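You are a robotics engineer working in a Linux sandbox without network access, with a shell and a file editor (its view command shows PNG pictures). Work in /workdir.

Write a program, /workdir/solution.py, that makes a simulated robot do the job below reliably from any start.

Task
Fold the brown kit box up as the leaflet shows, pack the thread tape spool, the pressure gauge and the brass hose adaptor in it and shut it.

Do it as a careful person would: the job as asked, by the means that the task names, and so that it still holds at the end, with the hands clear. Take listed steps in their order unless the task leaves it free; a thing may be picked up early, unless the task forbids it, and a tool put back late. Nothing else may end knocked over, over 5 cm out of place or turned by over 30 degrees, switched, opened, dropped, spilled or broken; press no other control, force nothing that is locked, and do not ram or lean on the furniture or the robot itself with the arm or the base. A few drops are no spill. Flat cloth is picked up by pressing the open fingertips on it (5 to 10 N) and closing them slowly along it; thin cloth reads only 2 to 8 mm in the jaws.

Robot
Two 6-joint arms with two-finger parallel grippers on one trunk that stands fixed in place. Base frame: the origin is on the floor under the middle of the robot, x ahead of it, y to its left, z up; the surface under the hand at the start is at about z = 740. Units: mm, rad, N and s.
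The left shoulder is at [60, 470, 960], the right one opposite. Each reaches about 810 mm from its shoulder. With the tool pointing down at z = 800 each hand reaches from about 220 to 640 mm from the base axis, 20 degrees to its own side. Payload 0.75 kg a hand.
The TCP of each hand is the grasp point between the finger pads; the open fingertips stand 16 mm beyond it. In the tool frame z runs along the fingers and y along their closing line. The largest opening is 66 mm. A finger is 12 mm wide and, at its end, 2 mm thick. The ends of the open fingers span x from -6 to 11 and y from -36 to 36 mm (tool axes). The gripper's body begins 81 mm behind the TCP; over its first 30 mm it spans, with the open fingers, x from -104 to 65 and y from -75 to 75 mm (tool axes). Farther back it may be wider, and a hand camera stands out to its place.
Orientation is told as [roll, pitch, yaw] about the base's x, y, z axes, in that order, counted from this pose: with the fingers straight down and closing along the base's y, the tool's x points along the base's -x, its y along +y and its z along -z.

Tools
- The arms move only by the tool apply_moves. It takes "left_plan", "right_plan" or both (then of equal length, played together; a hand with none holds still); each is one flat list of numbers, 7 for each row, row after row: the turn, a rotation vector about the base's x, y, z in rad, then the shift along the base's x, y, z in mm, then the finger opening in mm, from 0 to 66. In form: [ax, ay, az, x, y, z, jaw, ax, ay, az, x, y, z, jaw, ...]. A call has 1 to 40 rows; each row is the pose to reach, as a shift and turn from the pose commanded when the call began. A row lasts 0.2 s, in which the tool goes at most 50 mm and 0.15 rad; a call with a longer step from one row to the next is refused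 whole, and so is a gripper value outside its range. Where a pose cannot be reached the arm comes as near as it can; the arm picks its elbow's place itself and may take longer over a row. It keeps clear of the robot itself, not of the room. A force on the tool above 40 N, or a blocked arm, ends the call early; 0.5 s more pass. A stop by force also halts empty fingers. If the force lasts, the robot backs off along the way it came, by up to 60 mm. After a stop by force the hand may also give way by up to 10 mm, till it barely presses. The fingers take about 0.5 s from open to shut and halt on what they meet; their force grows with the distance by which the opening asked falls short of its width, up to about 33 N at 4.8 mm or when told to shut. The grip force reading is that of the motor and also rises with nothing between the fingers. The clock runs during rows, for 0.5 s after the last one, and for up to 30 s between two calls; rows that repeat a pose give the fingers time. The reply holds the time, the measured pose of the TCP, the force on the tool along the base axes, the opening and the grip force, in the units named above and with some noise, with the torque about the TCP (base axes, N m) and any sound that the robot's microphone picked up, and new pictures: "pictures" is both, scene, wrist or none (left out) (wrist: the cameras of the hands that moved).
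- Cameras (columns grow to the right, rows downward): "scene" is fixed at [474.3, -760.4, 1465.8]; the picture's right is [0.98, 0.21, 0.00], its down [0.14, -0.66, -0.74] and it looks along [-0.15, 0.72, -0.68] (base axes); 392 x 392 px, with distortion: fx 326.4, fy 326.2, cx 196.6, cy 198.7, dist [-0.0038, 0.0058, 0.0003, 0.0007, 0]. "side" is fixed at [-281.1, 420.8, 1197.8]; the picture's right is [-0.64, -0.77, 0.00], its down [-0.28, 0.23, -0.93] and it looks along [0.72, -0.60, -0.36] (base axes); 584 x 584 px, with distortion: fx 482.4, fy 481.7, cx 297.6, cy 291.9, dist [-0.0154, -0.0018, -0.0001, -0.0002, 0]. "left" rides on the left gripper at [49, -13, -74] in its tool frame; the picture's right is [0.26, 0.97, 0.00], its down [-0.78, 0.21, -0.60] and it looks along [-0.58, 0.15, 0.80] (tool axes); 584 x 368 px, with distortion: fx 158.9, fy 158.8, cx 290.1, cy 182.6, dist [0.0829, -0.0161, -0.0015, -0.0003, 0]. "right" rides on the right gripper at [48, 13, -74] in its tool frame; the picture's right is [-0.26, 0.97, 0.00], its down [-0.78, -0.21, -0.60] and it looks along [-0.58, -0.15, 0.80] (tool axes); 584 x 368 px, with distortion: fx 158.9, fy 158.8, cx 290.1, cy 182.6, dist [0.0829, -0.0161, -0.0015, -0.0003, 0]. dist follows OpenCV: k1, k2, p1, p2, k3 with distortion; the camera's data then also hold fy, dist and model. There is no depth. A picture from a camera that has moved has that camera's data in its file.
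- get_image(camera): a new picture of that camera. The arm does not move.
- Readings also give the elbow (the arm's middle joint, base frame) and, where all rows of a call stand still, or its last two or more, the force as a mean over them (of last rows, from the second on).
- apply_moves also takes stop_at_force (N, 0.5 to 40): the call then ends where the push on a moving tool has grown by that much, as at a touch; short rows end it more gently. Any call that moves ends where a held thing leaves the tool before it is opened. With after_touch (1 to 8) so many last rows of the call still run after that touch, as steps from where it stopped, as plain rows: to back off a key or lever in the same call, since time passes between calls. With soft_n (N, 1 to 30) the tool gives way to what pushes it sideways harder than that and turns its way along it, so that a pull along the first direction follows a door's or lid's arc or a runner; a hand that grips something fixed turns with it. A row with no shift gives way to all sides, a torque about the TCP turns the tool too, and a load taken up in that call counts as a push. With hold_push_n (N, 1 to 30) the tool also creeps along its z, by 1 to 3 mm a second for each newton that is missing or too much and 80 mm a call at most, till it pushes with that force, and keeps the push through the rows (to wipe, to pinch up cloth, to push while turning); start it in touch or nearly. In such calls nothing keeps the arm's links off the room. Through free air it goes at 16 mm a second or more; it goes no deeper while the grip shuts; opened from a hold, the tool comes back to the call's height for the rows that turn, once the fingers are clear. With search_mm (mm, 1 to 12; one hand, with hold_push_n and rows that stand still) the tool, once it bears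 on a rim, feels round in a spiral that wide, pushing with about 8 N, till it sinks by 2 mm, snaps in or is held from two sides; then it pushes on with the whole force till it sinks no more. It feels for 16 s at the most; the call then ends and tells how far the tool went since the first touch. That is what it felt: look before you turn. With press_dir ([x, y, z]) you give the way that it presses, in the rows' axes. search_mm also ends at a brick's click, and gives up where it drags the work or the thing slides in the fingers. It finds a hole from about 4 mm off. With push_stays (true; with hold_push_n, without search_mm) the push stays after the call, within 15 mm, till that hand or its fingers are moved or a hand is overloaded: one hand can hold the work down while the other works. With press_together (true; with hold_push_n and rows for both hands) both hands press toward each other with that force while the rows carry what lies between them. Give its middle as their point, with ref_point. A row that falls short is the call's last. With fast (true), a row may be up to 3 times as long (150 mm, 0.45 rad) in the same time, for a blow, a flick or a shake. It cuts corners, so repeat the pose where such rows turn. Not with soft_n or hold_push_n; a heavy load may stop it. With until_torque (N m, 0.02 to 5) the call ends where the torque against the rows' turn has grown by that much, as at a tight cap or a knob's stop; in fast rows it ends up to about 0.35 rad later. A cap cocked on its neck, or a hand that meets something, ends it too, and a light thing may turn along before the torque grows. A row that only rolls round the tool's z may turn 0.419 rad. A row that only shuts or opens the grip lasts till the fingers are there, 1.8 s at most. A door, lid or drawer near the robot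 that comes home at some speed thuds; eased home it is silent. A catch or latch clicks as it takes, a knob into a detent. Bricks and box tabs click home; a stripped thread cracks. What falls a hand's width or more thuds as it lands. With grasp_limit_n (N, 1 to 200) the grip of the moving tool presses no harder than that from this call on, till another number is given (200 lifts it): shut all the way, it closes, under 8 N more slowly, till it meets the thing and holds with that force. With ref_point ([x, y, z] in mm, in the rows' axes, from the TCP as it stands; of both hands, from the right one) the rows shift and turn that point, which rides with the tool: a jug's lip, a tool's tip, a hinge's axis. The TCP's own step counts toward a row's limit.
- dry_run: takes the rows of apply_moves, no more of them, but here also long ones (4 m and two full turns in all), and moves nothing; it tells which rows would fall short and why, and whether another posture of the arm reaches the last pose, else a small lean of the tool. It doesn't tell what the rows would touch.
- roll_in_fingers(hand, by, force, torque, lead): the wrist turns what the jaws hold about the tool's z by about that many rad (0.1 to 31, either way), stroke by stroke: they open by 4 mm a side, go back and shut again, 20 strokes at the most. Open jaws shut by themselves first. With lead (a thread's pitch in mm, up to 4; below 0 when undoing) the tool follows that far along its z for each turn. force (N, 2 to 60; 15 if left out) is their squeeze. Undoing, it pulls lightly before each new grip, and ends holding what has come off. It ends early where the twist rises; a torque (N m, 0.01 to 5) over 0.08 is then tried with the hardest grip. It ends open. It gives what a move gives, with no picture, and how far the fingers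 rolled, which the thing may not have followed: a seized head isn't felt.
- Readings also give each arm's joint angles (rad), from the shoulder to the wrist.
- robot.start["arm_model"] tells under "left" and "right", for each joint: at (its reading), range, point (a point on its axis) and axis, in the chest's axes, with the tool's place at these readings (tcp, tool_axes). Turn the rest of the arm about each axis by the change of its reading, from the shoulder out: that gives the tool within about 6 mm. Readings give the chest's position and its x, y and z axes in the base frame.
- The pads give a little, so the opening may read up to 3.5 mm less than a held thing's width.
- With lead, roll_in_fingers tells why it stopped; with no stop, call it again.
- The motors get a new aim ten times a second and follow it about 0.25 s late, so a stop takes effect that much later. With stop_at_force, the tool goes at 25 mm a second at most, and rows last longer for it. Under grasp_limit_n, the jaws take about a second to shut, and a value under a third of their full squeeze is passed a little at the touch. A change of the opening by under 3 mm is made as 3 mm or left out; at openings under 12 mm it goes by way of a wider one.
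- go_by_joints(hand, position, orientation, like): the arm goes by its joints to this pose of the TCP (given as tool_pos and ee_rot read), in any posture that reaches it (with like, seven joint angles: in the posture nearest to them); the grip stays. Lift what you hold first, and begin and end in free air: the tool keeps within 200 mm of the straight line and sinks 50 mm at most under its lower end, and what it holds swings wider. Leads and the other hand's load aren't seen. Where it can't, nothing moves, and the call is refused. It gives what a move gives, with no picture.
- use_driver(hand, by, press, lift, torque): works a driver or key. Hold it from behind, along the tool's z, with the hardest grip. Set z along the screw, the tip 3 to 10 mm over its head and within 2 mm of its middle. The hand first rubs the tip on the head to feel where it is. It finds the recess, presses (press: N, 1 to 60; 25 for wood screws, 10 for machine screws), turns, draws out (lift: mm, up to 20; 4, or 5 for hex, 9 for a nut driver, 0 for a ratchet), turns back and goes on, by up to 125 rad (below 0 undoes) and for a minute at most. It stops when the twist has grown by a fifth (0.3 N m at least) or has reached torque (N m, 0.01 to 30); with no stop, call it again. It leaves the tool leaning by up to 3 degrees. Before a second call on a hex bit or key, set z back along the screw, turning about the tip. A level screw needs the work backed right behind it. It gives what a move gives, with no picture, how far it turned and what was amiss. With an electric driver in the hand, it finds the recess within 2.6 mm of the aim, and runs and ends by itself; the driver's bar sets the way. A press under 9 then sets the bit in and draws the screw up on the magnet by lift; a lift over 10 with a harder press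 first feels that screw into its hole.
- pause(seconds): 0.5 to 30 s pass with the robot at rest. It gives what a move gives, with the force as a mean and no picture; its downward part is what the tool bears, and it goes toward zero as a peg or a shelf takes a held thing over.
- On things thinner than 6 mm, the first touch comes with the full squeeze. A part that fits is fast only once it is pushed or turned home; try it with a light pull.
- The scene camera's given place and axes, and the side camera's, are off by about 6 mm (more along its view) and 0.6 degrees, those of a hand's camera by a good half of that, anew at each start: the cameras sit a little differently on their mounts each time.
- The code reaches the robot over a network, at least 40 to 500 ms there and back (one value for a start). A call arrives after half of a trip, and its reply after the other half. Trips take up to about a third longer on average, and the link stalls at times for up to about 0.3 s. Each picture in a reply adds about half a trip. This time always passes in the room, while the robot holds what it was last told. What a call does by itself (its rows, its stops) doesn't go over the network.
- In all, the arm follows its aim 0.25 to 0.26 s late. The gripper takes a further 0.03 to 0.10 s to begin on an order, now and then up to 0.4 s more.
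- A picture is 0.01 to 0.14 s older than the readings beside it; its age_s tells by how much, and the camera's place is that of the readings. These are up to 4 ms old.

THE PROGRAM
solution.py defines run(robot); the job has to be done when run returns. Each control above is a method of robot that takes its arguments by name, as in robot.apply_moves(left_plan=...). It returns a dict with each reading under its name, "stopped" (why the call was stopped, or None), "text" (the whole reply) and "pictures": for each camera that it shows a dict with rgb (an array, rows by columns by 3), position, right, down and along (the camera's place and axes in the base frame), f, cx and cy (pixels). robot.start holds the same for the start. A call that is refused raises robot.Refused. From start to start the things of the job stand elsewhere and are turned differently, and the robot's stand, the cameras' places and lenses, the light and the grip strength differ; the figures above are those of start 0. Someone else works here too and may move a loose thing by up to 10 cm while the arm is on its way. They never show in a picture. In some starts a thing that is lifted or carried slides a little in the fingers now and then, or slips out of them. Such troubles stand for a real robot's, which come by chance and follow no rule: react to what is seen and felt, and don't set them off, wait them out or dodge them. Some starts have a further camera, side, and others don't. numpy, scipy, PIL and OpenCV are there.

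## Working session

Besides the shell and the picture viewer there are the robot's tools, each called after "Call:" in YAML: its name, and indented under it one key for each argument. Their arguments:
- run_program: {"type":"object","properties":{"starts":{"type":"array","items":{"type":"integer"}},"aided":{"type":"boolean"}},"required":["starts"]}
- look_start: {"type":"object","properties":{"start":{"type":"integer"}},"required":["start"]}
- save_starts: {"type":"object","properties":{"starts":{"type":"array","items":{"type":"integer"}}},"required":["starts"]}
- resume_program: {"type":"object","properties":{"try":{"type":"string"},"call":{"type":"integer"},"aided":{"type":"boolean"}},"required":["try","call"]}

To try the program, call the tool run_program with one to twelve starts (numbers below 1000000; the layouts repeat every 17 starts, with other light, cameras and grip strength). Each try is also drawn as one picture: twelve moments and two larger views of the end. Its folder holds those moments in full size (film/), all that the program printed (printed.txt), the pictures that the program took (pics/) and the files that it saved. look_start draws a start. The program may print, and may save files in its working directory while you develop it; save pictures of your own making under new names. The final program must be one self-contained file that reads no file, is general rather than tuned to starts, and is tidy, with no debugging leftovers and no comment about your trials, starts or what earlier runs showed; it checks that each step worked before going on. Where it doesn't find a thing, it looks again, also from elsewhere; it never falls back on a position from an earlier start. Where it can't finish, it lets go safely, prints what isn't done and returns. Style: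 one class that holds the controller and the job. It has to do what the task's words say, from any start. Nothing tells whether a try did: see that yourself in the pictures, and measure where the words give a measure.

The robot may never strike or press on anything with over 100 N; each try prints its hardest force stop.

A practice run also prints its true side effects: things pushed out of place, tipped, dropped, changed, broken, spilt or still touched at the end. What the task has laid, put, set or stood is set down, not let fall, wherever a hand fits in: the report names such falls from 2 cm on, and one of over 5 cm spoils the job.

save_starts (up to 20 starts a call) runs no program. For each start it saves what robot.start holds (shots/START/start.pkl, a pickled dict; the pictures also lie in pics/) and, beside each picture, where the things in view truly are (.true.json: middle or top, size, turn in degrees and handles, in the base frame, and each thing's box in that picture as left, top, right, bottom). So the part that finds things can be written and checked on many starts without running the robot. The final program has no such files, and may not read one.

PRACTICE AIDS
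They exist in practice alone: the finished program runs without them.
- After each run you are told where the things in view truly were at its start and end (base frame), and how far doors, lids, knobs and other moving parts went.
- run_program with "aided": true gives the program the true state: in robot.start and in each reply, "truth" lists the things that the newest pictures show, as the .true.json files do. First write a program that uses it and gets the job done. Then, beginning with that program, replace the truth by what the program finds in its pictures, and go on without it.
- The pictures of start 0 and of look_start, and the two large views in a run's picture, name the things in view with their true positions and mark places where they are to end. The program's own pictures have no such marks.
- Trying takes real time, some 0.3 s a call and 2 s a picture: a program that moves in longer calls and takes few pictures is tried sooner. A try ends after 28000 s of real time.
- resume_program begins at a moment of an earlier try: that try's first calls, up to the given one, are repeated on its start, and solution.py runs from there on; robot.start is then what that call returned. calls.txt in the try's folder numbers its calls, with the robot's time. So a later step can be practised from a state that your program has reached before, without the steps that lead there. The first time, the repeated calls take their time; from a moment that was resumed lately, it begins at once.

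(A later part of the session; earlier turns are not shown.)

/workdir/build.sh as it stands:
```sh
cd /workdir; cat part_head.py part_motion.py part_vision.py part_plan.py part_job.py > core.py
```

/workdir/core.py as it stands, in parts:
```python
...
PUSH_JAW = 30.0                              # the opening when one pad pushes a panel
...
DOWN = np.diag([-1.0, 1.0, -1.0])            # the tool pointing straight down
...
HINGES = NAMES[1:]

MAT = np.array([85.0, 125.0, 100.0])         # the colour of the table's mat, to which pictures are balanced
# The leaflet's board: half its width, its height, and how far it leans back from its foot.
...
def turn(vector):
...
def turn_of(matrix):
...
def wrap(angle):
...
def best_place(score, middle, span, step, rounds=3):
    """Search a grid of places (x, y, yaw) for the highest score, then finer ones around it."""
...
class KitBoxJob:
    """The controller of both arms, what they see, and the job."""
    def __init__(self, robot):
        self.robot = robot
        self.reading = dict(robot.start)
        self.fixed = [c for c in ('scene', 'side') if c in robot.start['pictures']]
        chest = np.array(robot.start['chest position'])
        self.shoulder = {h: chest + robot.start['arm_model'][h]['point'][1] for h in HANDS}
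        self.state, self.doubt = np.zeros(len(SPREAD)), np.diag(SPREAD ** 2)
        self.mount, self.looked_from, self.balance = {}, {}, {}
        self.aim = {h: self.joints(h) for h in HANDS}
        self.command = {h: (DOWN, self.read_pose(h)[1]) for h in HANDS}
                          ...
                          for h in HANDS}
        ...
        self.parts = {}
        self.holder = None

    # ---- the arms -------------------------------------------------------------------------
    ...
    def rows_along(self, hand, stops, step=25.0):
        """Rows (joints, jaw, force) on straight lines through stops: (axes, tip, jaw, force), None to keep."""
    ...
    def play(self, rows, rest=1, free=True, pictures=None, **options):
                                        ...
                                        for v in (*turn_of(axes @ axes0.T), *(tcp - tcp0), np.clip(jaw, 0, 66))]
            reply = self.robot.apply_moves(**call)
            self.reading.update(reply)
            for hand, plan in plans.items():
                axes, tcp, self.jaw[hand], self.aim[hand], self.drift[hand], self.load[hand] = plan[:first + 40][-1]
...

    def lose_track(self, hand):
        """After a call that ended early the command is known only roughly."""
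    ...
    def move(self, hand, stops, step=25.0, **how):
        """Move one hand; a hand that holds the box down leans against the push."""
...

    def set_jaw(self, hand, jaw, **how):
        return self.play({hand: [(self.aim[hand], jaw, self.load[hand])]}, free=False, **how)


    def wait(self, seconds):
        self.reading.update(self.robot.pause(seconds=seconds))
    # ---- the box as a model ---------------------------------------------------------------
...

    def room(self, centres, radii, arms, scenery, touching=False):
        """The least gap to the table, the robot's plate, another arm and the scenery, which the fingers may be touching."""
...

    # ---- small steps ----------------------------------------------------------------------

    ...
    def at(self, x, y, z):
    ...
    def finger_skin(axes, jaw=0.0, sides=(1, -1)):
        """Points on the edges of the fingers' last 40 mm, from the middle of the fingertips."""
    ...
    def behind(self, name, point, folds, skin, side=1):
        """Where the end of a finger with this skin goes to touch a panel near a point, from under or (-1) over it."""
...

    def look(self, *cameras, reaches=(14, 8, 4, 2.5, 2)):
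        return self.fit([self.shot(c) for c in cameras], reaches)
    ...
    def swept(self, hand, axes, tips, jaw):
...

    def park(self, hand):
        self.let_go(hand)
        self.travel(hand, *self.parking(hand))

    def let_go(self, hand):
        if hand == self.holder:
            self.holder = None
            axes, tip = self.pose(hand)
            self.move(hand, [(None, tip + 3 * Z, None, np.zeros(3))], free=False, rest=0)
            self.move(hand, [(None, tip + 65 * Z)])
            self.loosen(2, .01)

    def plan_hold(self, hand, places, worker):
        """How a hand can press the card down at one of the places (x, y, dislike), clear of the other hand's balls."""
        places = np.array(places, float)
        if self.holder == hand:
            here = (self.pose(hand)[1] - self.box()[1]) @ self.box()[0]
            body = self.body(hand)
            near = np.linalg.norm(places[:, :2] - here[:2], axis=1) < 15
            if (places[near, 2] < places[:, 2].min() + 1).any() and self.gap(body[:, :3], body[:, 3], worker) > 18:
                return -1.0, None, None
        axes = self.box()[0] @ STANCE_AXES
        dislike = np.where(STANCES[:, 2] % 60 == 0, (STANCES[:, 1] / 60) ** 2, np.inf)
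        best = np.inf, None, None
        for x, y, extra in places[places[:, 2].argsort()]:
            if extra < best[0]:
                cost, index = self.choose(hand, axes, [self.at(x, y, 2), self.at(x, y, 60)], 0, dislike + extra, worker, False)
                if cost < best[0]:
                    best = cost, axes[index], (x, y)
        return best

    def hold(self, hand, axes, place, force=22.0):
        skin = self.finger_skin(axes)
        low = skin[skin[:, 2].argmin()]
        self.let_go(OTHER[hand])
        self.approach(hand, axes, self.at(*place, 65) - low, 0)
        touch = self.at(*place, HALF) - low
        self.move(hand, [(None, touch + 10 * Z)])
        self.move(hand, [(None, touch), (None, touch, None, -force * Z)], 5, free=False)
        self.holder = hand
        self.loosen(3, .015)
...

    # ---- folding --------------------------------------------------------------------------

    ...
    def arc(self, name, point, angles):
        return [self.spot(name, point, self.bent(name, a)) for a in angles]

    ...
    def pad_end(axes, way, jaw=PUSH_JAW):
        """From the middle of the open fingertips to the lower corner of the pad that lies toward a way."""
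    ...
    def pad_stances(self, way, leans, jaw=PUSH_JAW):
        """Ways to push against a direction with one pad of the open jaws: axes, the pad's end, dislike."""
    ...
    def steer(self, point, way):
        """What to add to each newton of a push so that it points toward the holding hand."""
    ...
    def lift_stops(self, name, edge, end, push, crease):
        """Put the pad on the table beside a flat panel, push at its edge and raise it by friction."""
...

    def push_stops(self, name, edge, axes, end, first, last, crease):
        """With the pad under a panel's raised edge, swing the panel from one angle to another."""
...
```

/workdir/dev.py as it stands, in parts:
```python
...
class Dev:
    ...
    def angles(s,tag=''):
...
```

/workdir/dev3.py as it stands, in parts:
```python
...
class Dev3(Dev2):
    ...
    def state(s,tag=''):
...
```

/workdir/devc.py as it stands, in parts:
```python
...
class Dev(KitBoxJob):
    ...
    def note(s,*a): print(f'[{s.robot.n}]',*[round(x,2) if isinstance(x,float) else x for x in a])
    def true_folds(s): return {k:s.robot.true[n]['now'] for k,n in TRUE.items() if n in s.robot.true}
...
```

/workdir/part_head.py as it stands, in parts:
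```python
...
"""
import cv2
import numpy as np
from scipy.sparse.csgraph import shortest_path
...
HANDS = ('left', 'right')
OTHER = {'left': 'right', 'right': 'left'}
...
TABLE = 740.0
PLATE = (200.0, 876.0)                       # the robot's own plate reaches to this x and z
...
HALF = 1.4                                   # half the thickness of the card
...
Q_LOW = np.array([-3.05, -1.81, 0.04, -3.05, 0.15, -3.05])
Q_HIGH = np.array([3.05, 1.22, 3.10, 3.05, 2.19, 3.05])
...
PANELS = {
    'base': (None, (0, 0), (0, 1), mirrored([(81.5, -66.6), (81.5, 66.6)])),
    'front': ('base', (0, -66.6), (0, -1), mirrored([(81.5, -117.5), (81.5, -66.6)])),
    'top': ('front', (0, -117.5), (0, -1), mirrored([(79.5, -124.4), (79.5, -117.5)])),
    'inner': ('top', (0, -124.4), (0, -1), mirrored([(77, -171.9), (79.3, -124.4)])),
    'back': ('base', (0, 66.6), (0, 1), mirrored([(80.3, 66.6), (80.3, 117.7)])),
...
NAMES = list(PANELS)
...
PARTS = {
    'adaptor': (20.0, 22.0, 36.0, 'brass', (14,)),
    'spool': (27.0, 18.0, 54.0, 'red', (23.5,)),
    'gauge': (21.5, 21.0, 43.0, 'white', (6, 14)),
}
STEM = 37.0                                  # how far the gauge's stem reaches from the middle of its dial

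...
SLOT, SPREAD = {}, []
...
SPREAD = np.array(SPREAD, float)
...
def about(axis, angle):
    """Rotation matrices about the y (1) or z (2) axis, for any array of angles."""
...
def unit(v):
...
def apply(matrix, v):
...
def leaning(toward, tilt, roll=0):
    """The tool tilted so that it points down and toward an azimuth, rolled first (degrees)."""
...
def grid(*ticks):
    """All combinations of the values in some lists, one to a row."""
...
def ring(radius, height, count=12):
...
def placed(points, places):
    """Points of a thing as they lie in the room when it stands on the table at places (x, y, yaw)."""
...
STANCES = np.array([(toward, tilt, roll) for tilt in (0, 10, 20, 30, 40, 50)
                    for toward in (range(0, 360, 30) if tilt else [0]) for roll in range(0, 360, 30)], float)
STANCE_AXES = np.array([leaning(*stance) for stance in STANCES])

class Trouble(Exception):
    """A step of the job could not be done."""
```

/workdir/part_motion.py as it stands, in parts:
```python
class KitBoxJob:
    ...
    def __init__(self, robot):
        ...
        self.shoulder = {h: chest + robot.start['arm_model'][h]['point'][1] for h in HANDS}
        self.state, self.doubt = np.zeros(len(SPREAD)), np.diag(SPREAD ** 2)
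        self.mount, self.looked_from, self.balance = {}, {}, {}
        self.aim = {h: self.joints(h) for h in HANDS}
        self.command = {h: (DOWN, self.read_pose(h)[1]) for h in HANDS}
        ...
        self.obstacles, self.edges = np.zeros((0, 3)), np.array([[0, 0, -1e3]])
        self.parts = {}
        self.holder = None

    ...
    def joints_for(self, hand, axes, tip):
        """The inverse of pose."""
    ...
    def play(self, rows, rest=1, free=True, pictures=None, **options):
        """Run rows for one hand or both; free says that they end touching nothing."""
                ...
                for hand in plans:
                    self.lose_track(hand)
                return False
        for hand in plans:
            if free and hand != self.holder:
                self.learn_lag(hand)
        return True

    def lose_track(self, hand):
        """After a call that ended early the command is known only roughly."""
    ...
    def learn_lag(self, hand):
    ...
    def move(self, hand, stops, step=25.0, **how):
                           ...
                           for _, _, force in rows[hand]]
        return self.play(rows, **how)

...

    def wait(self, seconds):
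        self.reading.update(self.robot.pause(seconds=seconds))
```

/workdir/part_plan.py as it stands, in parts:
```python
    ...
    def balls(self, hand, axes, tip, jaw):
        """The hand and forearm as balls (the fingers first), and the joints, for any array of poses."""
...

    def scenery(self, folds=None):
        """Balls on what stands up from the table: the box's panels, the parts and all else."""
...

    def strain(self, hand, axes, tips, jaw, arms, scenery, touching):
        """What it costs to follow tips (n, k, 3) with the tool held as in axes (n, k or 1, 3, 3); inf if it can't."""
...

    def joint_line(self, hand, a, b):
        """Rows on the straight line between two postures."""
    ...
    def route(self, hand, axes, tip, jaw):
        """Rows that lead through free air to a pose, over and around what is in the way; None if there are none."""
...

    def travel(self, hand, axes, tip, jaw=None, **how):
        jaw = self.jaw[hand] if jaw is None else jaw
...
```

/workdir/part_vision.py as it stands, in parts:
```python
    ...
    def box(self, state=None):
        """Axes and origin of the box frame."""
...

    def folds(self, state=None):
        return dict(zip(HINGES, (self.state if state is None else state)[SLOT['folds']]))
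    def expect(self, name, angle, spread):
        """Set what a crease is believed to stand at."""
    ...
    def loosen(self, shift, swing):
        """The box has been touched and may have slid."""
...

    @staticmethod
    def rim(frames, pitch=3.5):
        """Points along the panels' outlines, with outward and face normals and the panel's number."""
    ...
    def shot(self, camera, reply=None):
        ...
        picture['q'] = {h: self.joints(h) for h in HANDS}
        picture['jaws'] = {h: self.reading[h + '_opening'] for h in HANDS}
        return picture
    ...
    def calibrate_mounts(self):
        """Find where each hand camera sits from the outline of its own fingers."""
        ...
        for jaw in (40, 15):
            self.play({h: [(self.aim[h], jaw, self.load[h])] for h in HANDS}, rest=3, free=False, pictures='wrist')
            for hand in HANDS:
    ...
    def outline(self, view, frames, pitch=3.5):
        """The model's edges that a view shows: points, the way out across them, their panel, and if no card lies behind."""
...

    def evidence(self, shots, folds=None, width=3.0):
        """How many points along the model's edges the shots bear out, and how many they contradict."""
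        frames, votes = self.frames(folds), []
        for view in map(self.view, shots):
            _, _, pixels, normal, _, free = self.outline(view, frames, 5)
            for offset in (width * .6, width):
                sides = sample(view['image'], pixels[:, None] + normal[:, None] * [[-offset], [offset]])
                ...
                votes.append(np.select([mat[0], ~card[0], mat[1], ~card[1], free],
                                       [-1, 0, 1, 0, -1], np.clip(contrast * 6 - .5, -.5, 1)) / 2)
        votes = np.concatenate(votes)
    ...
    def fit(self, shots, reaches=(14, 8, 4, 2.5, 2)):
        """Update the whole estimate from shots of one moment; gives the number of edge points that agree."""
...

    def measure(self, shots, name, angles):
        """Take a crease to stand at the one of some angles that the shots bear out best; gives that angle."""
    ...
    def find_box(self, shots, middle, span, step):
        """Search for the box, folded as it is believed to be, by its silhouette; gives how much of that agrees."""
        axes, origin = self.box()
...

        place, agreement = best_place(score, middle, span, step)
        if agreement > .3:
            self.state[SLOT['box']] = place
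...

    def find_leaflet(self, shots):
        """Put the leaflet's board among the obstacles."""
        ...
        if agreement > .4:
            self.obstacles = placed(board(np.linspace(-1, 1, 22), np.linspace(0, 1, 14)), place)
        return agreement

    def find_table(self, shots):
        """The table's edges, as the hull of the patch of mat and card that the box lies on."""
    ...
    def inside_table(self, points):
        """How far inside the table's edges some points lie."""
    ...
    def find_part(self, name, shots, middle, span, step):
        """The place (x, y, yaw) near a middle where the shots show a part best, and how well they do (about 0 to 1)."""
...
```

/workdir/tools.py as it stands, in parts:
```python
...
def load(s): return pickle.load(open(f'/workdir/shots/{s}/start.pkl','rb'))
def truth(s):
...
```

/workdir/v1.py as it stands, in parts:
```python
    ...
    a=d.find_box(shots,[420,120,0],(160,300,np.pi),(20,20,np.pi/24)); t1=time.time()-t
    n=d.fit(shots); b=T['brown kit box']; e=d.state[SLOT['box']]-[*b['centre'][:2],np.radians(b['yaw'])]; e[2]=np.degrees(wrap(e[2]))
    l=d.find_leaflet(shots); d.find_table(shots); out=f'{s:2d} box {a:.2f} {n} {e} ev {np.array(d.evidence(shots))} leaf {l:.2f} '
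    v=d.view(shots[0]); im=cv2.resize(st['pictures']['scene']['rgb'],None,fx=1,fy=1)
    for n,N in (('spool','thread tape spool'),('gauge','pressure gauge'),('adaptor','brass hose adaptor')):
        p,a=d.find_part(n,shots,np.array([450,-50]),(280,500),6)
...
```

```bash
cd /workdir; python3 - <<'E'
s=open('part_head.py').read()
s=s.replace('import cv2\n','from collections import namedtuple\n\nimport cv2\n',1)
s=s.replace('''

class Trouble(Exception):
    """A step of the job could not be done."""
''','''
# The ways in which a hand might do a step: for each, the tool's axes and the fingertips at some
# poses, and how much it is disliked. Touching says that the fingers are meant to meet the card.
Track = namedtuple('Track', 'axes tips jaw dislike touching')


def track(axes, tips, jaw, dislike, touching=True):
    tips = np.broadcast_to(tips, (len(axes),) + np.shape(tips)[-2:])
    axes = np.broadcast_to(axes if axes.ndim == 4 else axes[:, None], tips.shape + (3,))
    return Track(axes, tips, jaw, dislike + np.zeros(len(axes)), touching)


def carried(ways, start, goal):
    """A track as it goes along with a thing from one place (x, y, yaw) to another, or to many."""
    goal = np.asarray(goal)[..., None, None, :]
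    swing = about(2, goal[..., 2] - start[2])
    return ways._replace(axes=swing @ ways.axes, tips=apply(swing, ways.tips - start * [1, 1, 0]) + goal * [1, 1, 0])


def balls_at(points, radius):
    points = np.reshape(points, (-1, 3))
    return np.c_[points, np.full(len(points), radius)]
''')
s=s.replace('''STEM = 37.0 ''','''# Where they go in the box (x, y, the stem's yaw), and along which yaw the jaws close there.
BERTHS = {'adaptor': ((9, -25, 0), 0), 'spool': ((-39, 3, 0), np.pi / 2), 'gauge': ((43, 10, np.pi), np.pi / 2)}
STEM = 37.0 ''')
open('part_head.py','w').write(s)

s=open('part_motion.py').read()
s=s.replace('Trouble','RuntimeError')
s=s.replace('''                    self.lose_track(hand)
                return False
''','''                    self.lose_track(hand)
                raise RuntimeError(f"a move ended early ({reply['stopped'] or 'out of reach'})")
''').replace('''                self.learn_lag(hand)
        return True
''','''                self.learn_lag(hand)
''').replace("return self.play(","self.play(").replace("\n\n\n    def wait","\n\n    def wait")
s=s.replace("        self.parts = {}\n","        self.parts, self.packed = {}, set()\n")
s=s.replace("        self.state, self.doubt = np.zeros(len(SPREAD)), np.diag(SPREAD ** 2)\n","        self.state, self.doubt = np.zeros(len(SPREAD)), np.diag(SPREAD ** 2)\n        self.state[SLOT['box']] = 420, 100, 0\n")
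open('part_motion.py','w').write(s.rstrip()+'\n\n')

s=open('part_vision.py').read()
s=s.replace('''    def folds(self, state=None):''','''    def place(self):
        return self.state[SLOT['box']].copy()

    def folds(self, state=None):''')
s=s.replace("def evidence(self, shots, folds=None, width=3.0):","def evidence(self, shots, folds=None, names=NAMES, width=3.0):")
s=s.replace("How many points along the model's edges the shots","How many points along some panels' edges the shots")
s=s.replace('''            _, _, pixels, normal, _, free = self.outline(view, frames, 5)
''','''            _, _, pixels, normal, owner, free = self.outline(view, frames, 5)
            own = np.isin(owner, [NAMES.index(name) for name in names])
''').replace("np.clip(contrast * 6 - .5, -.5, 1)) / 2)","np.clip(contrast * 6 - .5, -.5, 1)) * own / 2)")
a=s.index("    def measure("); b=s.index("    @staticmethod\n    def layer")
s=s[:a]+'''    def measure(self, shots, name, angles, along=()):
        """Take a crease to stand at the angle that the edges of its panel, and of some along with it, bear out best.

        Gives False, and changes nothing, where the shots leave the angle open.
        """
        def score(angle):
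            return np.subtract(*self.evidence(shots, {name: angle}, (name, *along)))

        scores = np.array([score(a) - abs(a - self.folds()[name]) / 30 for a in angles])
        best = angles[scores.argmax()]
        margin = scores.max() - scores[abs(angles - best) > 13].max(initial=0)
        self.note('measure', name, best, scores.max(), margin, self.true_folds().get(name))
        if margin < 2.5:
            return False
        near = best + np.arange(-6, 6.1)
        weights = np.exp([score(a) - scores.max() for a in near])
        self.expect(name, near @ weights / weights.sum(), 2)
        self.fit(shots, (3, 2))
        return True

'''+s[b:]
open('part_vision.py','w').write(s)

s=open('part_plan.py').read()
a=s.index("    def scenery("); b=s.index("    @staticmethod\n    def gap")
s=s[:a]+'''    def swept(self, hand, ways, index):
        """The balls of a hand at all poses of one way of a track."""
        centres, radii, _ = self.balls(hand, ways.axes[index], ways.tips[index], ways.jaw)
        return np.c_[centres.reshape(-1, 3), np.tile(radii, len(centres))]

    def part_balls(self, name):
        radius, height = PARTS[name][:2]
        points = ring(radius - 9, height - 10, 8)
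        if name == 'gauge':
            points = np.r_[points, ring(STEM - 9, height - 10, 1 if np.isfinite(self.parts[name][2]) else 12)]
        return balls_at(placed(points, np.nan_to_num(self.parts[name])), 10)

    def scenery(self, without=()):
        """Balls on what stands up from the table: the box's panels, the parts and the leaflet."""
        points, _, _, owner = self.rim(self.frames(), 14)
        kept = (points[:, 2] > TABLE + 8) & ~np.isin(np.array(NAMES)[owner], list(without))
        return np.vstack([balls_at(points[kept], 2), balls_at(self.obstacles, 10),
                          *[self.part_balls(name) for name in self.parts if name not in without]])

'''+s[b:]
a=s.index("    def strain("); b=s.index("    def joint_line")
s=s[:a]+'''    def effort(self, hand, ways):
        """What each way of a track costs the arm's joints; infinite where it can't be followed."""
        q = self.joints_for(hand, ways.axes, ways.tips)
        margin = np.minimum(q - Q_LOW - [0, 0, .48, 0, 0, 0], Q_HIGH - q).min(-2) / [1, .35, .8, 1, .9, 1.3]
        wrist = ways.tips - ways.axes[..., 2] * 218
        able = ((margin.min(-1) > .13) & (abs(np.diff(q, axis=-2, prepend=q[..., :1, :])).max((-1, -2)) < 1.5)
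                & ((wrist[..., 0] > PLATE[0] + 40) | (wrist[..., 2] > PLATE[1] + 40)).all(-1))
        cost = (np.maximum(.5 - margin, 0) ** 2).sum(-1) * 20 + .15 * abs(q[..., 0, :] - self.aim[hand]).max(-1)
        return np.where(able, cost + ways.dislike, np.inf)

    def choose(self, hand, ways, scenery, arms=(), limit=np.inf):
        """The cost and the index of the best way of a track; None for the index if none costs less than the limit."""
        off_table = ((ways.tips[..., 2] < TABLE + 8) & (self.inside_table(ways.tips) < 20)).any(1)
        effort = np.where(off_table, np.inf, self.effort(hand, ways))
        order, best = effort.argsort()[:600], (limit, None)
        for some in np.array_split(order, len(order) // 20 + 1):
            if effort[some[0]] >= best[0]:
                break
            centres, radii, _ = self.balls(hand, ways.axes[some], ways.tips[some], ways.jaw)
            room = self.room(centres, radii, arms, scenery, ways.touching).min(1)
            cost = np.where(room < 3, np.inf, effort[some] + (np.maximum(25 - room, 0) / 15) ** 2)
            if cost.min() < best[0]:
                best = cost.min(), int(some[cost.argmin()])
        return best

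    def choose_hand(self, ways, scenery, hands=HANDS, limit=np.inf):
        """The cost, the hand and the index of the best way of a track for either hand."""
        best = limit, None, None
        for hand in hands:
            cost, index = self.choose(hand, ways, scenery, (), best[0])
            if index is not None:
                best = cost, hand, index
        return best

    def plan_team(self, work, helper, hands=HANDS, limit=np.inf):
        """The cost, the working hand and the ways (its own, the other hand's) to do two tracks side by side."""
        scenery, best = self.scenery(PARTS), (limit, None, None, None)
        if helper is None:
            return (*self.choose_hand(work, scenery, hands, limit), None)
        for hand in hands:
            team = ((hand, work), (OTHER[hand], helper))
            alone = [self.choose(*member, scenery, (), best[0]) for member in team]
            for first in (0, 1):
                (cost, index), (least, _) = alone[first], alone[1 - first]
                if cost + least < best[0]:
                    extra, other = self.choose(*team[1 - first], scenery, self.swept(*team[first], index), best[0] - cost)
                    if other is not None:
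                        best = (cost + extra, hand, *((index, other) if first == 0 else (other, index)))
        return best

    def footprint(self, places):
        """Points on the outlines of the box's panels when it stands at some places."""
        axes, origin = self.box()
        return placed((self.rim(self.frames(), 22)[0] - origin) @ axes + HALF * Z, places)

    def awkward(self, places):
        """What it costs to have the box at some places, given the table's edges, the robot and the leaflet."""
        points = self.footprint(places)
        base = self.inside_table(placed(np.c_[PANELS['base'][3], np.zeros(4)], places)).min(1)
        overhang = np.maximum(-self.inside_table(points), 0).max(1)
        under = np.maximum(np.where(points[..., 2] > TABLE + 10, PLATE[0] + 25, PLATE[0] - 20) - points[..., 0], 0).max(1)
        gap = self.gap(points, 0, balls_at(self.obstacles[self.obstacles[:, 2] < TABLE + 30], 0))
        return (overhang / 20) ** 2 + (under / 50) ** 2 + (np.maximum(20 - base, 0) / 8) ** 2 + (np.maximum(45 - gap, 0) / 12) ** 2

    def in_the_way(self, zone):
        """The parts on the table that touch some balls."""
        return [name for name in self.parts
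                if name not in self.packed and self.gap(self.part_balls(name)[:, :3], 10, zone) < 0]

    def zone(self, team, places=()):
        """Balls on the room that some hands (hand, track, index) need, and the box at some places."""
        return np.vstack([balls_at(self.footprint(np.reshape(places, (-1, 3))), 22),
                          *[self.swept(*member) + [0, 0, 0, 14] for member in team if member[2] is not None]])

    def holding(self, spots):
        """The ways to press the card down with the shut fingers at one of some spots (x, y, dislike)."""
        usable = STANCES[:, 2] % 60 == 0
        pairs = grid(range(len(spots)), np.flatnonzero(usable)).astype(int)
        spots = np.array(spots, float)[pairs[:, 0]]
        tips = placed(spots * [1, 1, 0], self.place())[:, None] + np.array([[3], [62]]) * Z
        return track(self.box()[0] @ STANCE_AXES[pairs[:, 1]], tips, 0, spots[:, 2] + (STANCES[pairs[:, 1], 1] / 60) ** 2, False)

    def handles(self):
        """The ways to take hold of the box: by a side that stands, else by pressing on the flat card."""
        options = [(end, y, lean, flip) for end in '+-' if 70 < self.folds()['side' + end] < 110
                   for y in (-25, -5, 20) for lean in range(-45, 46, 15) for flip in (1, -1)]
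        if not options:
            return self.holding([(0, 20, 0), (0, -35, .2), (0, 175, 1)])
        frames, axes, tips = self.frames(), [], []
        for end, y, lean, flip in options:
            sign, (panel, origin) = int(end + '1'), frames['side' + end][:2]
            axes.append(panel @ about(2, np.radians(lean)) @ np.c_[Y * flip * -sign, Z * flip, -sign * X])
            tips.append(origin + panel @ [sign * 117.5, y, 0] + np.array([[0], [50]]) * Z)
        ways = track(np.array(axes), tips, 34, [(lean / 70) ** 2 for _, _, lean, _ in options], False)
        centres, radii, _ = self.balls('left', ways.axes, ways.tips, ways.jaw)
        gap = self.gap(centres, radii, self.scenery(('side+', 'side-', *PARTS))).min(1)
        return ways._replace(dislike=np.where(gap < 3, np.inf, ways.dislike + (np.maximum(12 - gap, 0) / 8) ** 2))

    def plan_shift(self, handles, goal, limit=np.inf):
        """The cost, the hand, the track and its index for taking the box to a place by one of some handles."""
        steps = [carried(handles, self.place(), place) for place in np.linspace(self.place(), goal, 3)]
        ways = handles._replace(axes=np.concatenate([s.axes for s in steps], 1), tips=np.concatenate([s.tips for s in steps], 1))
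        cost, hand, index = self.choose_hand(ways, balls_at(self.obstacles, 10), HANDS, limit)
        return cost, hand, ways, index

    def better_place(self, work, helper, hands, limit):
        """A place for the box at which a step, with the way there, costs less than a limit; or None."""
        start, handles = self.place(), self.handles()
        places = grid(np.arange(330, 581, 31), np.arange(-250, 310, 31), start[2] + np.arange(-6, 7) * np.pi / 12 * bool(handles.jaw))
        places = np.unique(places, axis=0)
        way = np.linalg.norm((places - start) / [250, 250, 1.5], axis=1) + 1
        cost = way + self.awkward(places)
        places, cost = places[cost < min(limit, 12)], cost[cost < min(limit, 12)]
        bound = np.full(len(places), np.inf)
        for hand in hands:
            own = self.effort(hand, carried(work, start, places)).min(1) + cost
            able = own < limit
            if helper is not None and able.any():
                few = np.unique(np.linspace(0, len(helper.tips) - 1, 250).astype(int))
                some = track(helper.axes[few, :1], helper.tips[few, :1], 0, helper.dislike[few])
                own[able] += .7 * self.effort(OTHER[hand], carried(some, start, places[able])).min(1)
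            bound = np.minimum(bound, own)
        best = limit, None
        for count, i in enumerate(bound.argsort()):
            if bound[i] >= best[0] or count > (50 if best[1] is not None else 200):
                break
            there = [ways and carried(ways, start, places[i]) for ways in (work, helper)]
            self.state[SLOT['box']] = places[i]
            total, hand, *indices = self.plan_team(*there, hands, best[0] - cost[i])
            self.state[SLOT['box']] = start
            if hand:
                path = np.linspace(start, places[i], 12)
                crowd = self.in_the_way(self.zone(zip((hand, OTHER[hand]), there, indices), path))
                total += cost[i] + .7 * len(crowd) + max(self.awkward(path).max() - self.awkward(path[[0, -1]]).max(), 0)
                shift, mover = self.plan_shift(handles, places[i], (best[0] - total) * 4)[:2]
                if mover:
                    best = total + shift / 4, places[i]
        self.note('place', start, best, len(places), count)
        return best[1]

'''+s[b:]
s=s.replace('Trouble','RuntimeError')
a=s.index("    def travel(")
s=s[:a]+'''    def travel(self, hand, axes, tip, jaw, **how):
        rows = self.route(hand, axes, tip, max(jaw, self.jaw[hand]))
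        if rows is None:
            raise RuntimeError(f'no free way for the {hand} hand')
        self.play({hand: [(q, jaw, np.zeros(3)) for q in rows]}, **how)

    @staticmethod
    def parking(hand):
        side = 1 if hand == 'left' else -1
        return leaning(-45 * side, 10, -45 * side), np.array([320.0, 350 * side, TABLE + 210])

    def viewpoints(self, hand, keys, ranges, known=()):
        """Poses from which a hand's camera sees most of some points, preferring postures unlike some known ones."""
        eye = self.mount[hand][1]
        axes = np.tile(STANCE_AXES, (len(ranges), 1, 1))
        far = np.repeat(ranges, len(STANCE_AXES))
        tips = keys.mean(0) - apply(axes, eye + unit(np.array([-.1, 0, 1])) * far[:, None])
        rays = (keys - (tips + axes @ eye)[:, None]) @ axes
        seen = (abs(rays[..., 0] / rays[..., 2] + .11) < .31) & (abs(rays[..., 1] / rays[..., 2]) < 1.2)
        dislike = 5 * (1 - seen.mean(1)) + far / 200 + np.tile((STANCES[:, 1] / 35) ** 2, len(ranges))
        for q in known:
            dislike += 4 * np.exp(-np.linalg.norm((self.joints_for(hand, axes, tips) - q) * [2, 2, 2, 1.5, 1.5, .7], axis=1))
        return track(axes, tips[:, None], 0, np.where(tips[:, 2] > TABLE + 70, dislike, np.inf), False)

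'''
open('part_plan.py','w').write(s)
E
```

```text
(no output)
```

```bash
cd /workdir; python3 - <<'E'
s=open('part_plan.py').read()
s=s.replace('''    def room(self, centres''','''    @staticmethod
    def for_fingers(ways, scenery):
        """A track in which the ways are disliked that bring a finger near the scenery."""
        x, y, z = np.moveaxis((scenery[:, :3] - ways.tips[..., None, :]) @ ways.axes, -1, 0)
        y, up = abs(y) - ways.jaw / 2, np.clip(-z, 0, 100)
        gap = (np.max([y - 2 - .42 * up, -y - 3, x - 5 - .2 * up, -x - 5 - .36 * up, z], 0) - scenery[:, 3]).min((1, 2), initial=1e3)
        return ways._replace(dislike=np.where(gap < -3, np.inf, ways.dislike + (np.maximum(12 - gap, 0) / 7) ** 2))

    def room(self, centres''')
a=s.index("        ways = track(np.array(axes), tips, 34"); b=s.index("    def plan_shift")
s=s[:a]+'''        ways = track(np.array(axes), tips, 34, np.array([(lean / 70) ** 2 for _, _, lean, _ in options]))
        return self.for_fingers(ways, self.scenery(('side+', 'side-')))

    def grasps(self, name, place, yaws, leans=(0,)):
        """The ways to have a part that stands at a place between the jaws: down at it, and above it."""
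        radius, height = PARTS[name][:2]
        yaw, lean = grid(yaws, np.radians(leans)).T
        axes = about(2, place[2] + yaw - np.pi / 2) @ about(1, lean) @ DOWN
        boxed = self.in_box(place)
        tips = (np.r_[place[:2], TABLE + height / 2 + 2 * HALF * boxed]
                + axes[:, :, 2] * ((height / 2 - 4 - 5 * abs(np.sin(lean))) / np.cos(lean))[:, None])
        return track(axes, tips[:, None] + np.array([[0], [70]]) * Z, min(66, 2 * radius + 26 - 18 * boxed), (lean / .5) ** 2)

    def in_box(self, place):
        return bool((abs(((np.r_[place[:2], 0] - self.box()[1]) @ self.box()[0])[:2]) < (80, 62)).all())

'''+s[b:]
s=s.replace('''"""A place for the box at which a step, with the way there, costs less than a limit; or None."""''','''"""A place for the box at which a step, with the way there, costs less than a limit, and the room needed."""''')
s=s.replace("        best = limit, None\n        for count, i","        best = limit, None, None\n        for count, i")
a=s.index("                crowd = self.in_the_way(self.zone(zip"); b=s.index("    def joint_line")
s=s[:a]+'''                shift, *mover = self.plan_shift(handles, places[i], (best[0] - total - cost[i]) * 3)
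                zone = self.zone([*zip((hand, OTHER[hand]), there, indices), mover], path)
                total += cost[i] + shift / 3 + .7 * len(self.in_the_way(zone))
                total += max(self.awkward(path).max() - self.awkward(path[[0, -1]]).max(), 0)
                if mover[0] and total < best[0]:
                    best = total, places[i], zone
        self.note('place', start, best[:2], len(places), count)
        return best[1:]

'''+s[b:]
s=s.replace("def viewpoints(self, hand, keys, ranges, known=()):","def viewpoints(self, hand, keys, ranges, sight, known):")
s=s.replace('"""Poses from which a hand\'s camera sees most of some points, preferring postures unlike some known ones."""','"""Poses from which a hand\'s camera sees some points, best along a line of sight and unlike known postures."""')
s=s.replace("+ far / 200 + np.tile((STANCES[:, 1] / 35) ** 2, len(ranges))","+ far / 200 + 8 * (1 - axes[:, :, 2] @ sight)")
open('part_plan.py','w').write(s)

s=open('part_vision.py').read()
s=s.replace('by its silhouette; gives how much of that agrees."""','by its silhouette; gives its place and how well that agrees."""')
a=s.index("        place, agreement = best_place(score, middle, span, step)\n        if agreement > .3:"); b=s.index("    def find_leaflet")
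s=s[:a]+'''        return best_place(score, middle, span, step)

    def believe(self, place):
        """Take the box to be at about a place."""
        self.state[SLOT['box']] = place
        self.doubt[SLOT['box'], :] = self.doubt[:, SLOT['box']] = 0
        self.loosen(8, .05)

'''+s[b:]
s=s.replace('''14)), place)
        return agreement
''','''14)), place)
''')
open('part_vision.py','w').write(s)

old=open('old1/part_job.py').read()
def cut(a,b): return old[old.index(a):old.index(b)]
job=cut("    # ---- small steps","    def look(self")+'''    def park(self, hand):
        self.let_go(hand)
        if np.linalg.norm(self.pose(hand)[1] - self.parking(hand)[1]) > 30:
            self.travel(hand, *self.parking(hand), self.jaw[hand])

    def let_go(self, hand):
        if hand == self.holder:
            self.holder = None
            tip = self.pose(hand)[1]
            self.move(hand, [(None, tip + 3 * Z, None, np.zeros(3))], free=False, rest=0)
            self.move(hand, [(None, tip + 65 * Z)])
            self.loosen(2, .01)

    def go(self, hand, axes, tip, jaw, zone=np.zeros((0, 4))):
        """Travel to a pose, with the other hand out of a zone and out of the way if it is idle; gives a shot from there."""
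        other = OTHER[hand]
        if other != self.holder:
            centres, radii, _ = self.balls(hand, axes, tip, jaw)
            body = self.body(other)
            if self.gap(body[:, :3], body[:, 3], np.r_[zone, np.c_[centres, radii]]) < 25 or self.route(hand, axes, tip, jaw) is None:
                self.park(other)
        self.travel(hand, axes, tip, jaw, pictures='wrist')
        return self.shot(hand, self.reading)

    def approach(self, hand, axes, tip, jaw, *zone):
        self.watch_box([self.go(hand, axes, tip, jaw, *zone)])

    def look_at(self, keys, known, ranges=(210, 290), sight=-Z, hands=HANDS):
        """A shot of some points by the hand that has the best view; known lists the postures used, and grows."""
        best = np.inf, None
        for hand in hands:
            ways = self.viewpoints(hand, keys, ranges, sight, [q for h, q in known if h == hand])
            cost, index = self.choose(hand, ways, self.scenery(), (), best[0])
            if index is not None:
                best = cost, hand, ways.axes[index, 0], ways.tips[index, 0]
        if best[1] is None:
            raise RuntimeError('no hand gets a view')
        shot = self.go(*best[1:], 0, balls_at(np.linspace(keys.mean(0), best[3], 5), 30))
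        known.append((best[1], self.aim[best[1]]))
        return shot

    def watch_box(self, shots):
        """Fit the box to some shots; where they deny it, look for it further off."""
        state, doubt, place = self.state.copy(), self.doubt.copy(), self.place()
        self.fit(shots)
        borne, denied = self.evidence(shots)
        self.note('watch', borne, denied, self.place() - place)
        if borne > 30 and denied < .3 * borne:
            return
        self.state, self.doubt = state, doubt
        shots = shots + [self.shot(camera) for camera in self.fixed]
        _, staying = self.find_box(shots, place, (0, 0, 0), (14, 14, .08))
        there, agreement = self.find_box(shots, place, (130, 130, .65), (14, 14, .08))
        self.note('search', staying, agreement, there - place)
        if agreement > max(.3, staying * 1.15 + .05):
            self.believe(there)
        self.fit(shots)
        if np.linalg.norm((self.place() - place) * [1, 1, 150]) > 25:
            raise RuntimeError('the box has moved')

    def inspect(self, name, angles, along=(), sight=None):
        """Let go of the box, look at a panel and measure its crease; gives the angle."""
        self.let_go(self.holder or 'left')
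        known = []
        for _ in range(3):
            points, _, _, owner = self.rim(self.frames(), 14)
            _, out, face = self.spot(name, (0, 0), {name: 90})
            shot = self.look_at(points[np.isin(np.array(NAMES)[owner], (name, PANELS[name][0], *along))], known,
                                sight=unit(-out - .6 * face) if sight is None else sight)
            self.loosen(4, .03)
            self.watch_box([shot])
            if self.measure([shot], name, angles, along):
                break
        self.probe(shot['camera'], 'inspected ' + name, False)
        return self.folds()[name]

    def hold(self, hand, axes, tip, force, *zone):
        """Press the card down with the shut fingers."""
        skin, start = self.finger_skin(axes), self.box()
        low, spot = skin[skin[:, 2].argmin()], ((tip - start[1]) @ start[0])[:2]
        self.approach(hand, axes, self.at(*spot, 65) - low, 0, *zone)
        touch = self.at(*spot, HALF) - low
        self.move(hand, [(None, touch + 10 * Z)])
        self.holder = hand
        self.move(hand, [(None, touch), (None, touch, None, -force * Z)], 5, free=False)
        self.loosen(3, .015)

    def team_up(self, work, helper, hands=HANDS):
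        """Get the box to where two hands can follow two tracks well, and the parts out of their way.

        Gives the working hand, the two tracks as they then lie, and the way chosen from each.
        """
        for moves in range(5):
            cost, hand, *indices = self.plan_team(work, helper, hands)
            cost += self.awkward(self.place()[None])[0]
            self.note('team', cost, hand, indices)
            start, goal = self.place(), None
            if cost > 2.5 and moves < 3:
                goal, zone = self.better_place(work, helper, hands, cost - .3)
            if goal is None:
                if hand is None:
                    break
                zone = self.zone(zip((hand, OTHER[hand]), (work, helper), indices))
                if not self.in_the_way(zone):
                    return hand, work, helper, *indices
            self.clear(zone)
            if goal is not None:
                self.shift_box(goal)
            work, helper = (ways and carried(ways, start, self.place()) for ways in (work, helper))
        raise RuntimeError('a part of the box is out of reach')

    def hold_for(self, work, spots, force):
        """Team up for a track while the other hand holds the card down; gives the hand, its way and that way's axes."""
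        hand, work, helper, index, other = self.team_up(work, self.holding(spots))
        self.hold(OTHER[hand], helper.axes[other, 0], helper.tips[other, 0], force)
        return hand, index, work.axes[index, 0]

    def shift_box(self, goal):
        """Slide the box to a place, held by a side or, while it is flat, under the fingertips."""
        start = self.place()
        _, hand, ways, index = self.plan_shift(self.handles(), goal)
        if hand is None:
            raise RuntimeError('the box is out of reach')
        zone = self.zone([(hand, ways, index)])
        self.note('shift', hand, start, goal)
        if not ways.jaw:
            self.hold(hand, ways.axes[index, 0], ways.tips[index, 0], 8, zone)
            return self.drag(hand, goal)
        self.approach(hand, ways.axes[index, 1], ways.tips[index, 1], ways.jaw, zone)
        path = carried(ways, start, np.linspace(self.place(), goal, 7))
        stops = list(zip(path.axes[:, index, 0], path.tips[:, index, 0]))
        self.move(hand, stops[:1], 12)
        self.move(hand, [(None, None, 10), (None, None, 0), (), ()] + stops[1:], 12, free=False)
        self.state[SLOT['box']] = goal
        self.loosen(5, .05)
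        self.move(hand, [(None, None, ways.jaw), (), (), (None, stops[-1][1] + 55 * Z)], 12, pictures='wrist')
        self.watch_box([self.shot(hand, self.reading)])

    def drag(self, hand, goal):
        for _ in range(4):
            shift = (goal - self.place()) * [1, 1, 0]
            if np.linalg.norm(shift) < 8:
                break
            tip = self.pose(hand)[1] * [1, 1, 0] + self.pose(hand, self.aim[hand])[1] * Z
            shift *= min(1, 120 / np.linalg.norm(shift))
            if not np.isfinite(self.effort(hand, track(self.pose(hand)[0][None], [tip + shift], 0, 0))[0]):
                break
            self.move(hand, [(None, tip, None, unit(shift) * 3 - 8 * Z), (None, tip + shift), (None, None, None, -8 * Z)],
                      12, free=False, pictures='wrist')
            shots = [self.shot(hand, self.reading)] + [self.shot(camera) for camera in self.fixed]
            self.believe(self.find_box(shots, self.place() + (self.pose(hand)[1] - tip) * [.85, .85, 0], (40, 40, .2), (10, 10, .05))[0])
            self.fit(shots)
            self.probe(hand, 'dragged', False)
        self.let_go(hand)

    # ---- the parts ------------------------------------------------------------------------

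    def spot_part(self, name, shots, middle, span):
        """Look for a part within a span of a middle; gives whether it was found."""
        place, _ = self.find_part(name, shots, middle, span, 6)
        place, agreement = self.find_part(name, shots, place, (8, 8), 2)
        self.note('part', name, place, agreement / len(shots), self.true_part(name))
        if agreement > .55:
            self.parts[name] = place
        return agreement > .55

    def seek_part(self, name):
        """Find a part anew: with the fixed cameras, then from above where it was, then all over the table."""
        places = [self.parts[name][:2]] if name in self.parts else []
        if any(self.spot_part(name, [self.shot(camera)], np.array([450, 0]), (280, 600)) for camera in self.fixed):
            return
        known = []
        for place in places + [self.place()[:2], (400, -250), (560, -100), (560, 150), (350, -450), (350, 350), (300, 0)]:
            shot = self.look_at(placed(ring(80, 0), np.r_[place, 0]), known, (290, 380))
            if self.spot_part(name, [shot], np.array(place), (250, 250)):
                return
        raise RuntimeError(f'the {name} is not to be seen')

    def pick(self, name, yaws, leans, hands):
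        """Take hold of a part, looking at it again from just above; gives the hand."""
        for _ in range(4):
            place = np.nan_to_num(self.parts[name])
            ways = self.for_fingers(self.grasps(name, place, yaws, leans), self.scenery([name]))
            _, hand, index = self.choose_hand(ways, self.scenery(PARTS), hands)
            if hand is None:
                raise RuntimeError(f'the {name} is out of reach')
            shot = self.go(hand, ways.axes[index, 1], ways.tips[index, 1], 66, self.swept(hand, ways, index))
            if not self.spot_part(name, [shot], place, (130, 130)):
                self.seek_part(name)
                continue
            change = self.parts[name] - place
            if np.hypot(*change[:2]) < 25 and abs(wrap(change[2])) < .35:
                break
        else:
            raise RuntimeError(f'the {name} does not stay in view')
        ways = carried(ways, place, place + change * [1, 1, name == 'gauge'])
        self.move(hand, [(ways.axes[index, 0], ways.tips[index, 0] + 32 * Z, ways.jaw)], 15, pictures='wrist')
        place = self.parts[name]
        if not self.spot_part(name, [self.shot(hand, self.reading)], place, (10, 10)):
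            raise RuntimeError(f'the {name} has moved')
        tip = ways.tips[index, 0] + np.r_[(self.parts[name] - place)[:2], 0]
        self.move(hand, [(None, tip + 28 * Z), (None, tip)], 8)
        self.move(hand, [(None, None, 0)], free=False, rest=4)
        self.probe(hand, 'gripped', False)
        if not self.grips(hand, name):
            raise RuntimeError(f'the {name} is not in the jaws')
        return hand

    def grips(self, hand, name):
        return -5 < self.reading[hand + '_opening'] - PARTS[name][2] < 8

    def put(self, name, hand, axes, tip):
        """Carry a part to a pose, as low as what stands between allows, set it down and let go of it."""
        scenery = self.scenery([name])
        scenery = scenery[scenery[:, 2] < TABLE + 75]
        for tries_left in (2, 1, 0):
            tools, tips = self.pose(hand, np.linspace(self.aim[hand], self.joints_for(hand, axes, tip), 25))
            near = np.linalg.norm(tips[:, None, :2] - scenery[:, :2], axis=2) < 52
            need = np.maximum(np.where(near, scenery[:, 2] + scenery[:, 3], 0).max(1, initial=0), tip[2] - 2) + 12
            tips[:, 2] = (need - np.linalg.norm(tips[:, None, :2] - tips[:, :2], axis=2)).max(1)
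            try:
                self.move(hand, list(zip(tools, tips))[:1], 12, free=False, rest=0)
                self.move(hand, list(zip(tools, tips))[1:], 22, free=False)
                self.move(hand, [(axes, tip + 5 * Z)], 10, free=False, rest=0)
                self.move(hand, [(axes, tip), (None, None, None, -3 * Z)], 3, free=False)
                break
            except RuntimeError:
                self.parts[name] = np.r_[self.pose(hand)[1][:2], self.parts[name][2]]
                if not (tries_left and self.grips(hand, name)):
                    raise
        self.probe(hand, 'put', False)
        opening = min(66, self.reading[hand + '_opening'] + 9)
        self.move(hand, [(None, None, opening), (), (), (None, None, None, np.zeros(3)), (None, tip + 25 * Z)], 10, free=False, rest=0)
        self.move(hand, [(None, tip + 75 * Z), (None, None, 66)], rest=2, pictures='wrist')
        if not self.spot_part(name, [self.shot(hand, self.reading)], tip, (60, 60)):
            self.seek_part(name)

    def plan_aside(self, name, hand, pose, zone):
        """The cost of the best spot for a part that a hand holds in a pose, and the pose there."""
        start = np.r_[self.parts[name][:2], 0]
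        spots = grid(np.arange(280, 690, 20), np.arange(-560, 620, 20), [0])
        spots = spots[self.inside_table(spots) > 45]
        bearing = np.arctan2(*(np.r_[spots, [start]] - self.shoulder[hand]).T[1::-1])
        spots[:, 2] = bearing[:-1] - bearing[-1]
        there = carried(track(pose[0][None], [pose[1]], 66, 0), start, spots)
        upright = carried(track(about(2, np.arange(4) * np.pi / 2) @ DOWN, [pose[1]], 66, 0), start, spots)
        easy = {h: self.effort(h, upright).min(1) for h in HANDS}
        points = placed(np.array([[0, 0, 10.]]), spots)
        solid = self.gap(points, 0, np.r_[self.scenery([name]), balls_at(self.footprint(self.place()), 0), balls_at(self.obstacles * [1, 1, 0] + TABLE * Z, 45)])
        free = self.gap(points, 0, zone)
        cost = (self.effort(hand, there)[:, 0] + np.minimum(np.minimum(*easy.values()), 2) + (np.maximum(85 - solid, 0) / 20) ** 2
                + np.where(free < 45, 8 + easy[OTHER[hand]], (np.maximum(90 - free, 0) / 45) ** 2)
                + np.maximum(380 - np.linalg.norm(spots[:, :2] - (430, 0), axis=1), 0) / 70
                + np.linalg.norm((spots - start)[:, :2], axis=1) / 500 + (np.maximum(90 - self.inside_table(spots), 0) / 45) ** 2)
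        ways = track(there.axes[:, 0, 0], there.tips[:, 0], 66, np.where(solid > 45, cost, np.inf))
        cost, index = self.choose(hand, ways, self.scenery(PARTS))
        return cost, index is not None and (ways.axes[index, 0], ways.tips[index, 0])

    def set_aside(self, name, zone):
        """Move a part out of a zone, to where it is easy to take up again."""
        yaws = np.radians([65, 90, 115, 245, 270, 295] if name == 'gauge' else range(0, 360, 15))
        leans = range(-40, 41, 10)
        ways = self.for_fingers(self.grasps(name, np.nan_to_num(self.parts[name]), yaws, leans), self.scenery([name]))
        costs = {}
        for hand in HANDS:
            cost, index = self.choose(hand, ways, self.scenery(PARTS))
            costs[hand] = cost if index is None else cost + self.plan_aside(name, hand, (ways.axes[index, 0], ways.tips[index, 0]), zone)[0]
        if not np.isfinite(min(costs.values())):
            raise RuntimeError(f'there is no place for the {name}')
        hand = self.pick(name, yaws, leans, [min(costs, key=costs.get)])
        held = self.pose(hand, self.aim[hand])
        pose = self.plan_aside(name, hand, held, zone)[1] or held
        self.note('aside', name, hand, costs, self.parts[name], pose[1])
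        self.make_way(hand, *pose)
        self.put(name, hand, *pose)

    def make_way(self, hand, axes, tip):
        """Park the other hand if it is near the way to a pose."""
        centres, radii, _ = self.balls(hand, *self.pose(hand, np.linspace(self.aim[hand], self.joints_for(hand, axes, tip), 9)), 66)
        if self.gap(centres + 40 * Z, radii, self.body(OTHER[hand])).min() < 60:
            self.park(OTHER[hand])

    def clear(self, zone):
        for _ in range(7):
            crowd = self.in_the_way(zone)
            if not crowd:
                return
            self.set_aside(max(crowd, key=lambda name: np.linalg.norm(self.parts[name][:2] - (430, 100))), zone)

    def berth(self, name):
        place = BERTHS[name][0]
        return np.r_[self.at(*place[:2], 0)[:2], self.place()[2] + place[2]]

    def lies_well(self, name):
        """Whether a part is in the box, clear of where the wings, the flap and the other parts go."""
        points = (self.part_balls(name)[:, :3] - self.box()[1]) @ self.box()[0]
        others = [np.linalg.norm(self.parts[name][:2] - self.berth(other)[:2]) - PARTS[other][0] - PARTS[name][0]
                  for other in PARTS if other != name and other not in self.packed]
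        return bool((abs(points[:, :2] - (0, 2)) < (62, 43)).all()) and min(others, default=9) > 1

    def pack(self, name):
        """Put a part at its berth in the box; gives whether it lies well."""
        flips = BERTHS[name][1] - BERTHS[name][0][2] + np.array([0, np.pi])
        yaws = flips if name == 'gauge' else np.radians(range(0, 360, 15))
        if np.isnan(self.parts[name][2]):
            self.spot_part(name, [self.look_at(self.part_balls(name)[:, :3], [])], self.parts[name], (100, 100))
        place = np.nan_to_num(self.parts[name])
        takes = self.for_fingers(self.grasps(name, place, yaws), self.scenery([name]))
        cost, hand, index = self.choose_hand(takes, self.scenery(PARTS))
        if not self.in_box(place) and cost > 4:
            self.set_aside(name, balls_at(self.footprint(self.place()), 30))
            return False
        if hand is None:
            raise RuntimeError(f'the {name} is out of reach')
        berths = self.grasps(name, self.berth(name), flips)
        if name == 'gauge':
            berths = berths._replace(dislike=self.effort(hand, takes))
        hand, _, _, index, _ = self.team_up(berths, None, [hand])
        self.watch_box([self.look_at(self.footprint(self.place())[:20], [], hands=[hand])])
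        self.pick(name, yaws[index:index + 1] if name == 'gauge' else yaws, (0,), [hand])
        berths = self.grasps(name, self.berth(name), flips)
        self.make_way(hand, berths.axes[index, 0], berths.tips[index, 0])
        self.put(name, hand, berths.axes[index, 0], berths.tips[index, 0])
        if self.lies_well(name):
            self.packed.add(name)
        return name in self.packed

'''+cut("    # ---- folding","    def push_stops")+'''    def push_stops(self, name, edge, axes, end, first, last, crease, pry):
        """With the pad under a panel's raised edge, swing the panel from one angle to another."""
        angles = np.linspace(first, last, int((last - first) / 11) + 2)
        aside, stops = self.steer(*self.spot(name, edge, {name: 0})[:2]), []
        for angle, (point, out, face) in zip(angles, self.arc(name, edge, angles)):
            under = axes[:, 2] if axes[:, 2] @ face < 0 else -out
            tip = point - face * HALF + under * np.clip((point[2] - TABLE - 4) * .8, 0, 13)
            strut, heel = np.interp(angle, (20, 80), (7, 0)), self.heel(name, angle)
            push = crease * (1 + angle / 300) + np.interp(angle, (last - 14, last + 1), (0, pry))
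            stops.append((heel @ axes, tip - heel @ end, None, (aside - out) * strut + face * push))
        return [stops[0][:2]] + stops

    def pushing(self, name):
        """The ways to raise a flat panel and press it over."""
        fold = OVERFOLDS[name]
        start, way, _ = self.spot(name, fold.edge, {name: 0})
        inset = np.array(fold.further) - np.array(PANELS[name][2]) * 13
        tips = [start + way * 10, start + way * 10 + 50 * Z] + [p for p, _, _ in self.arc(name, inset, (20, 90, 120, fold.most))]
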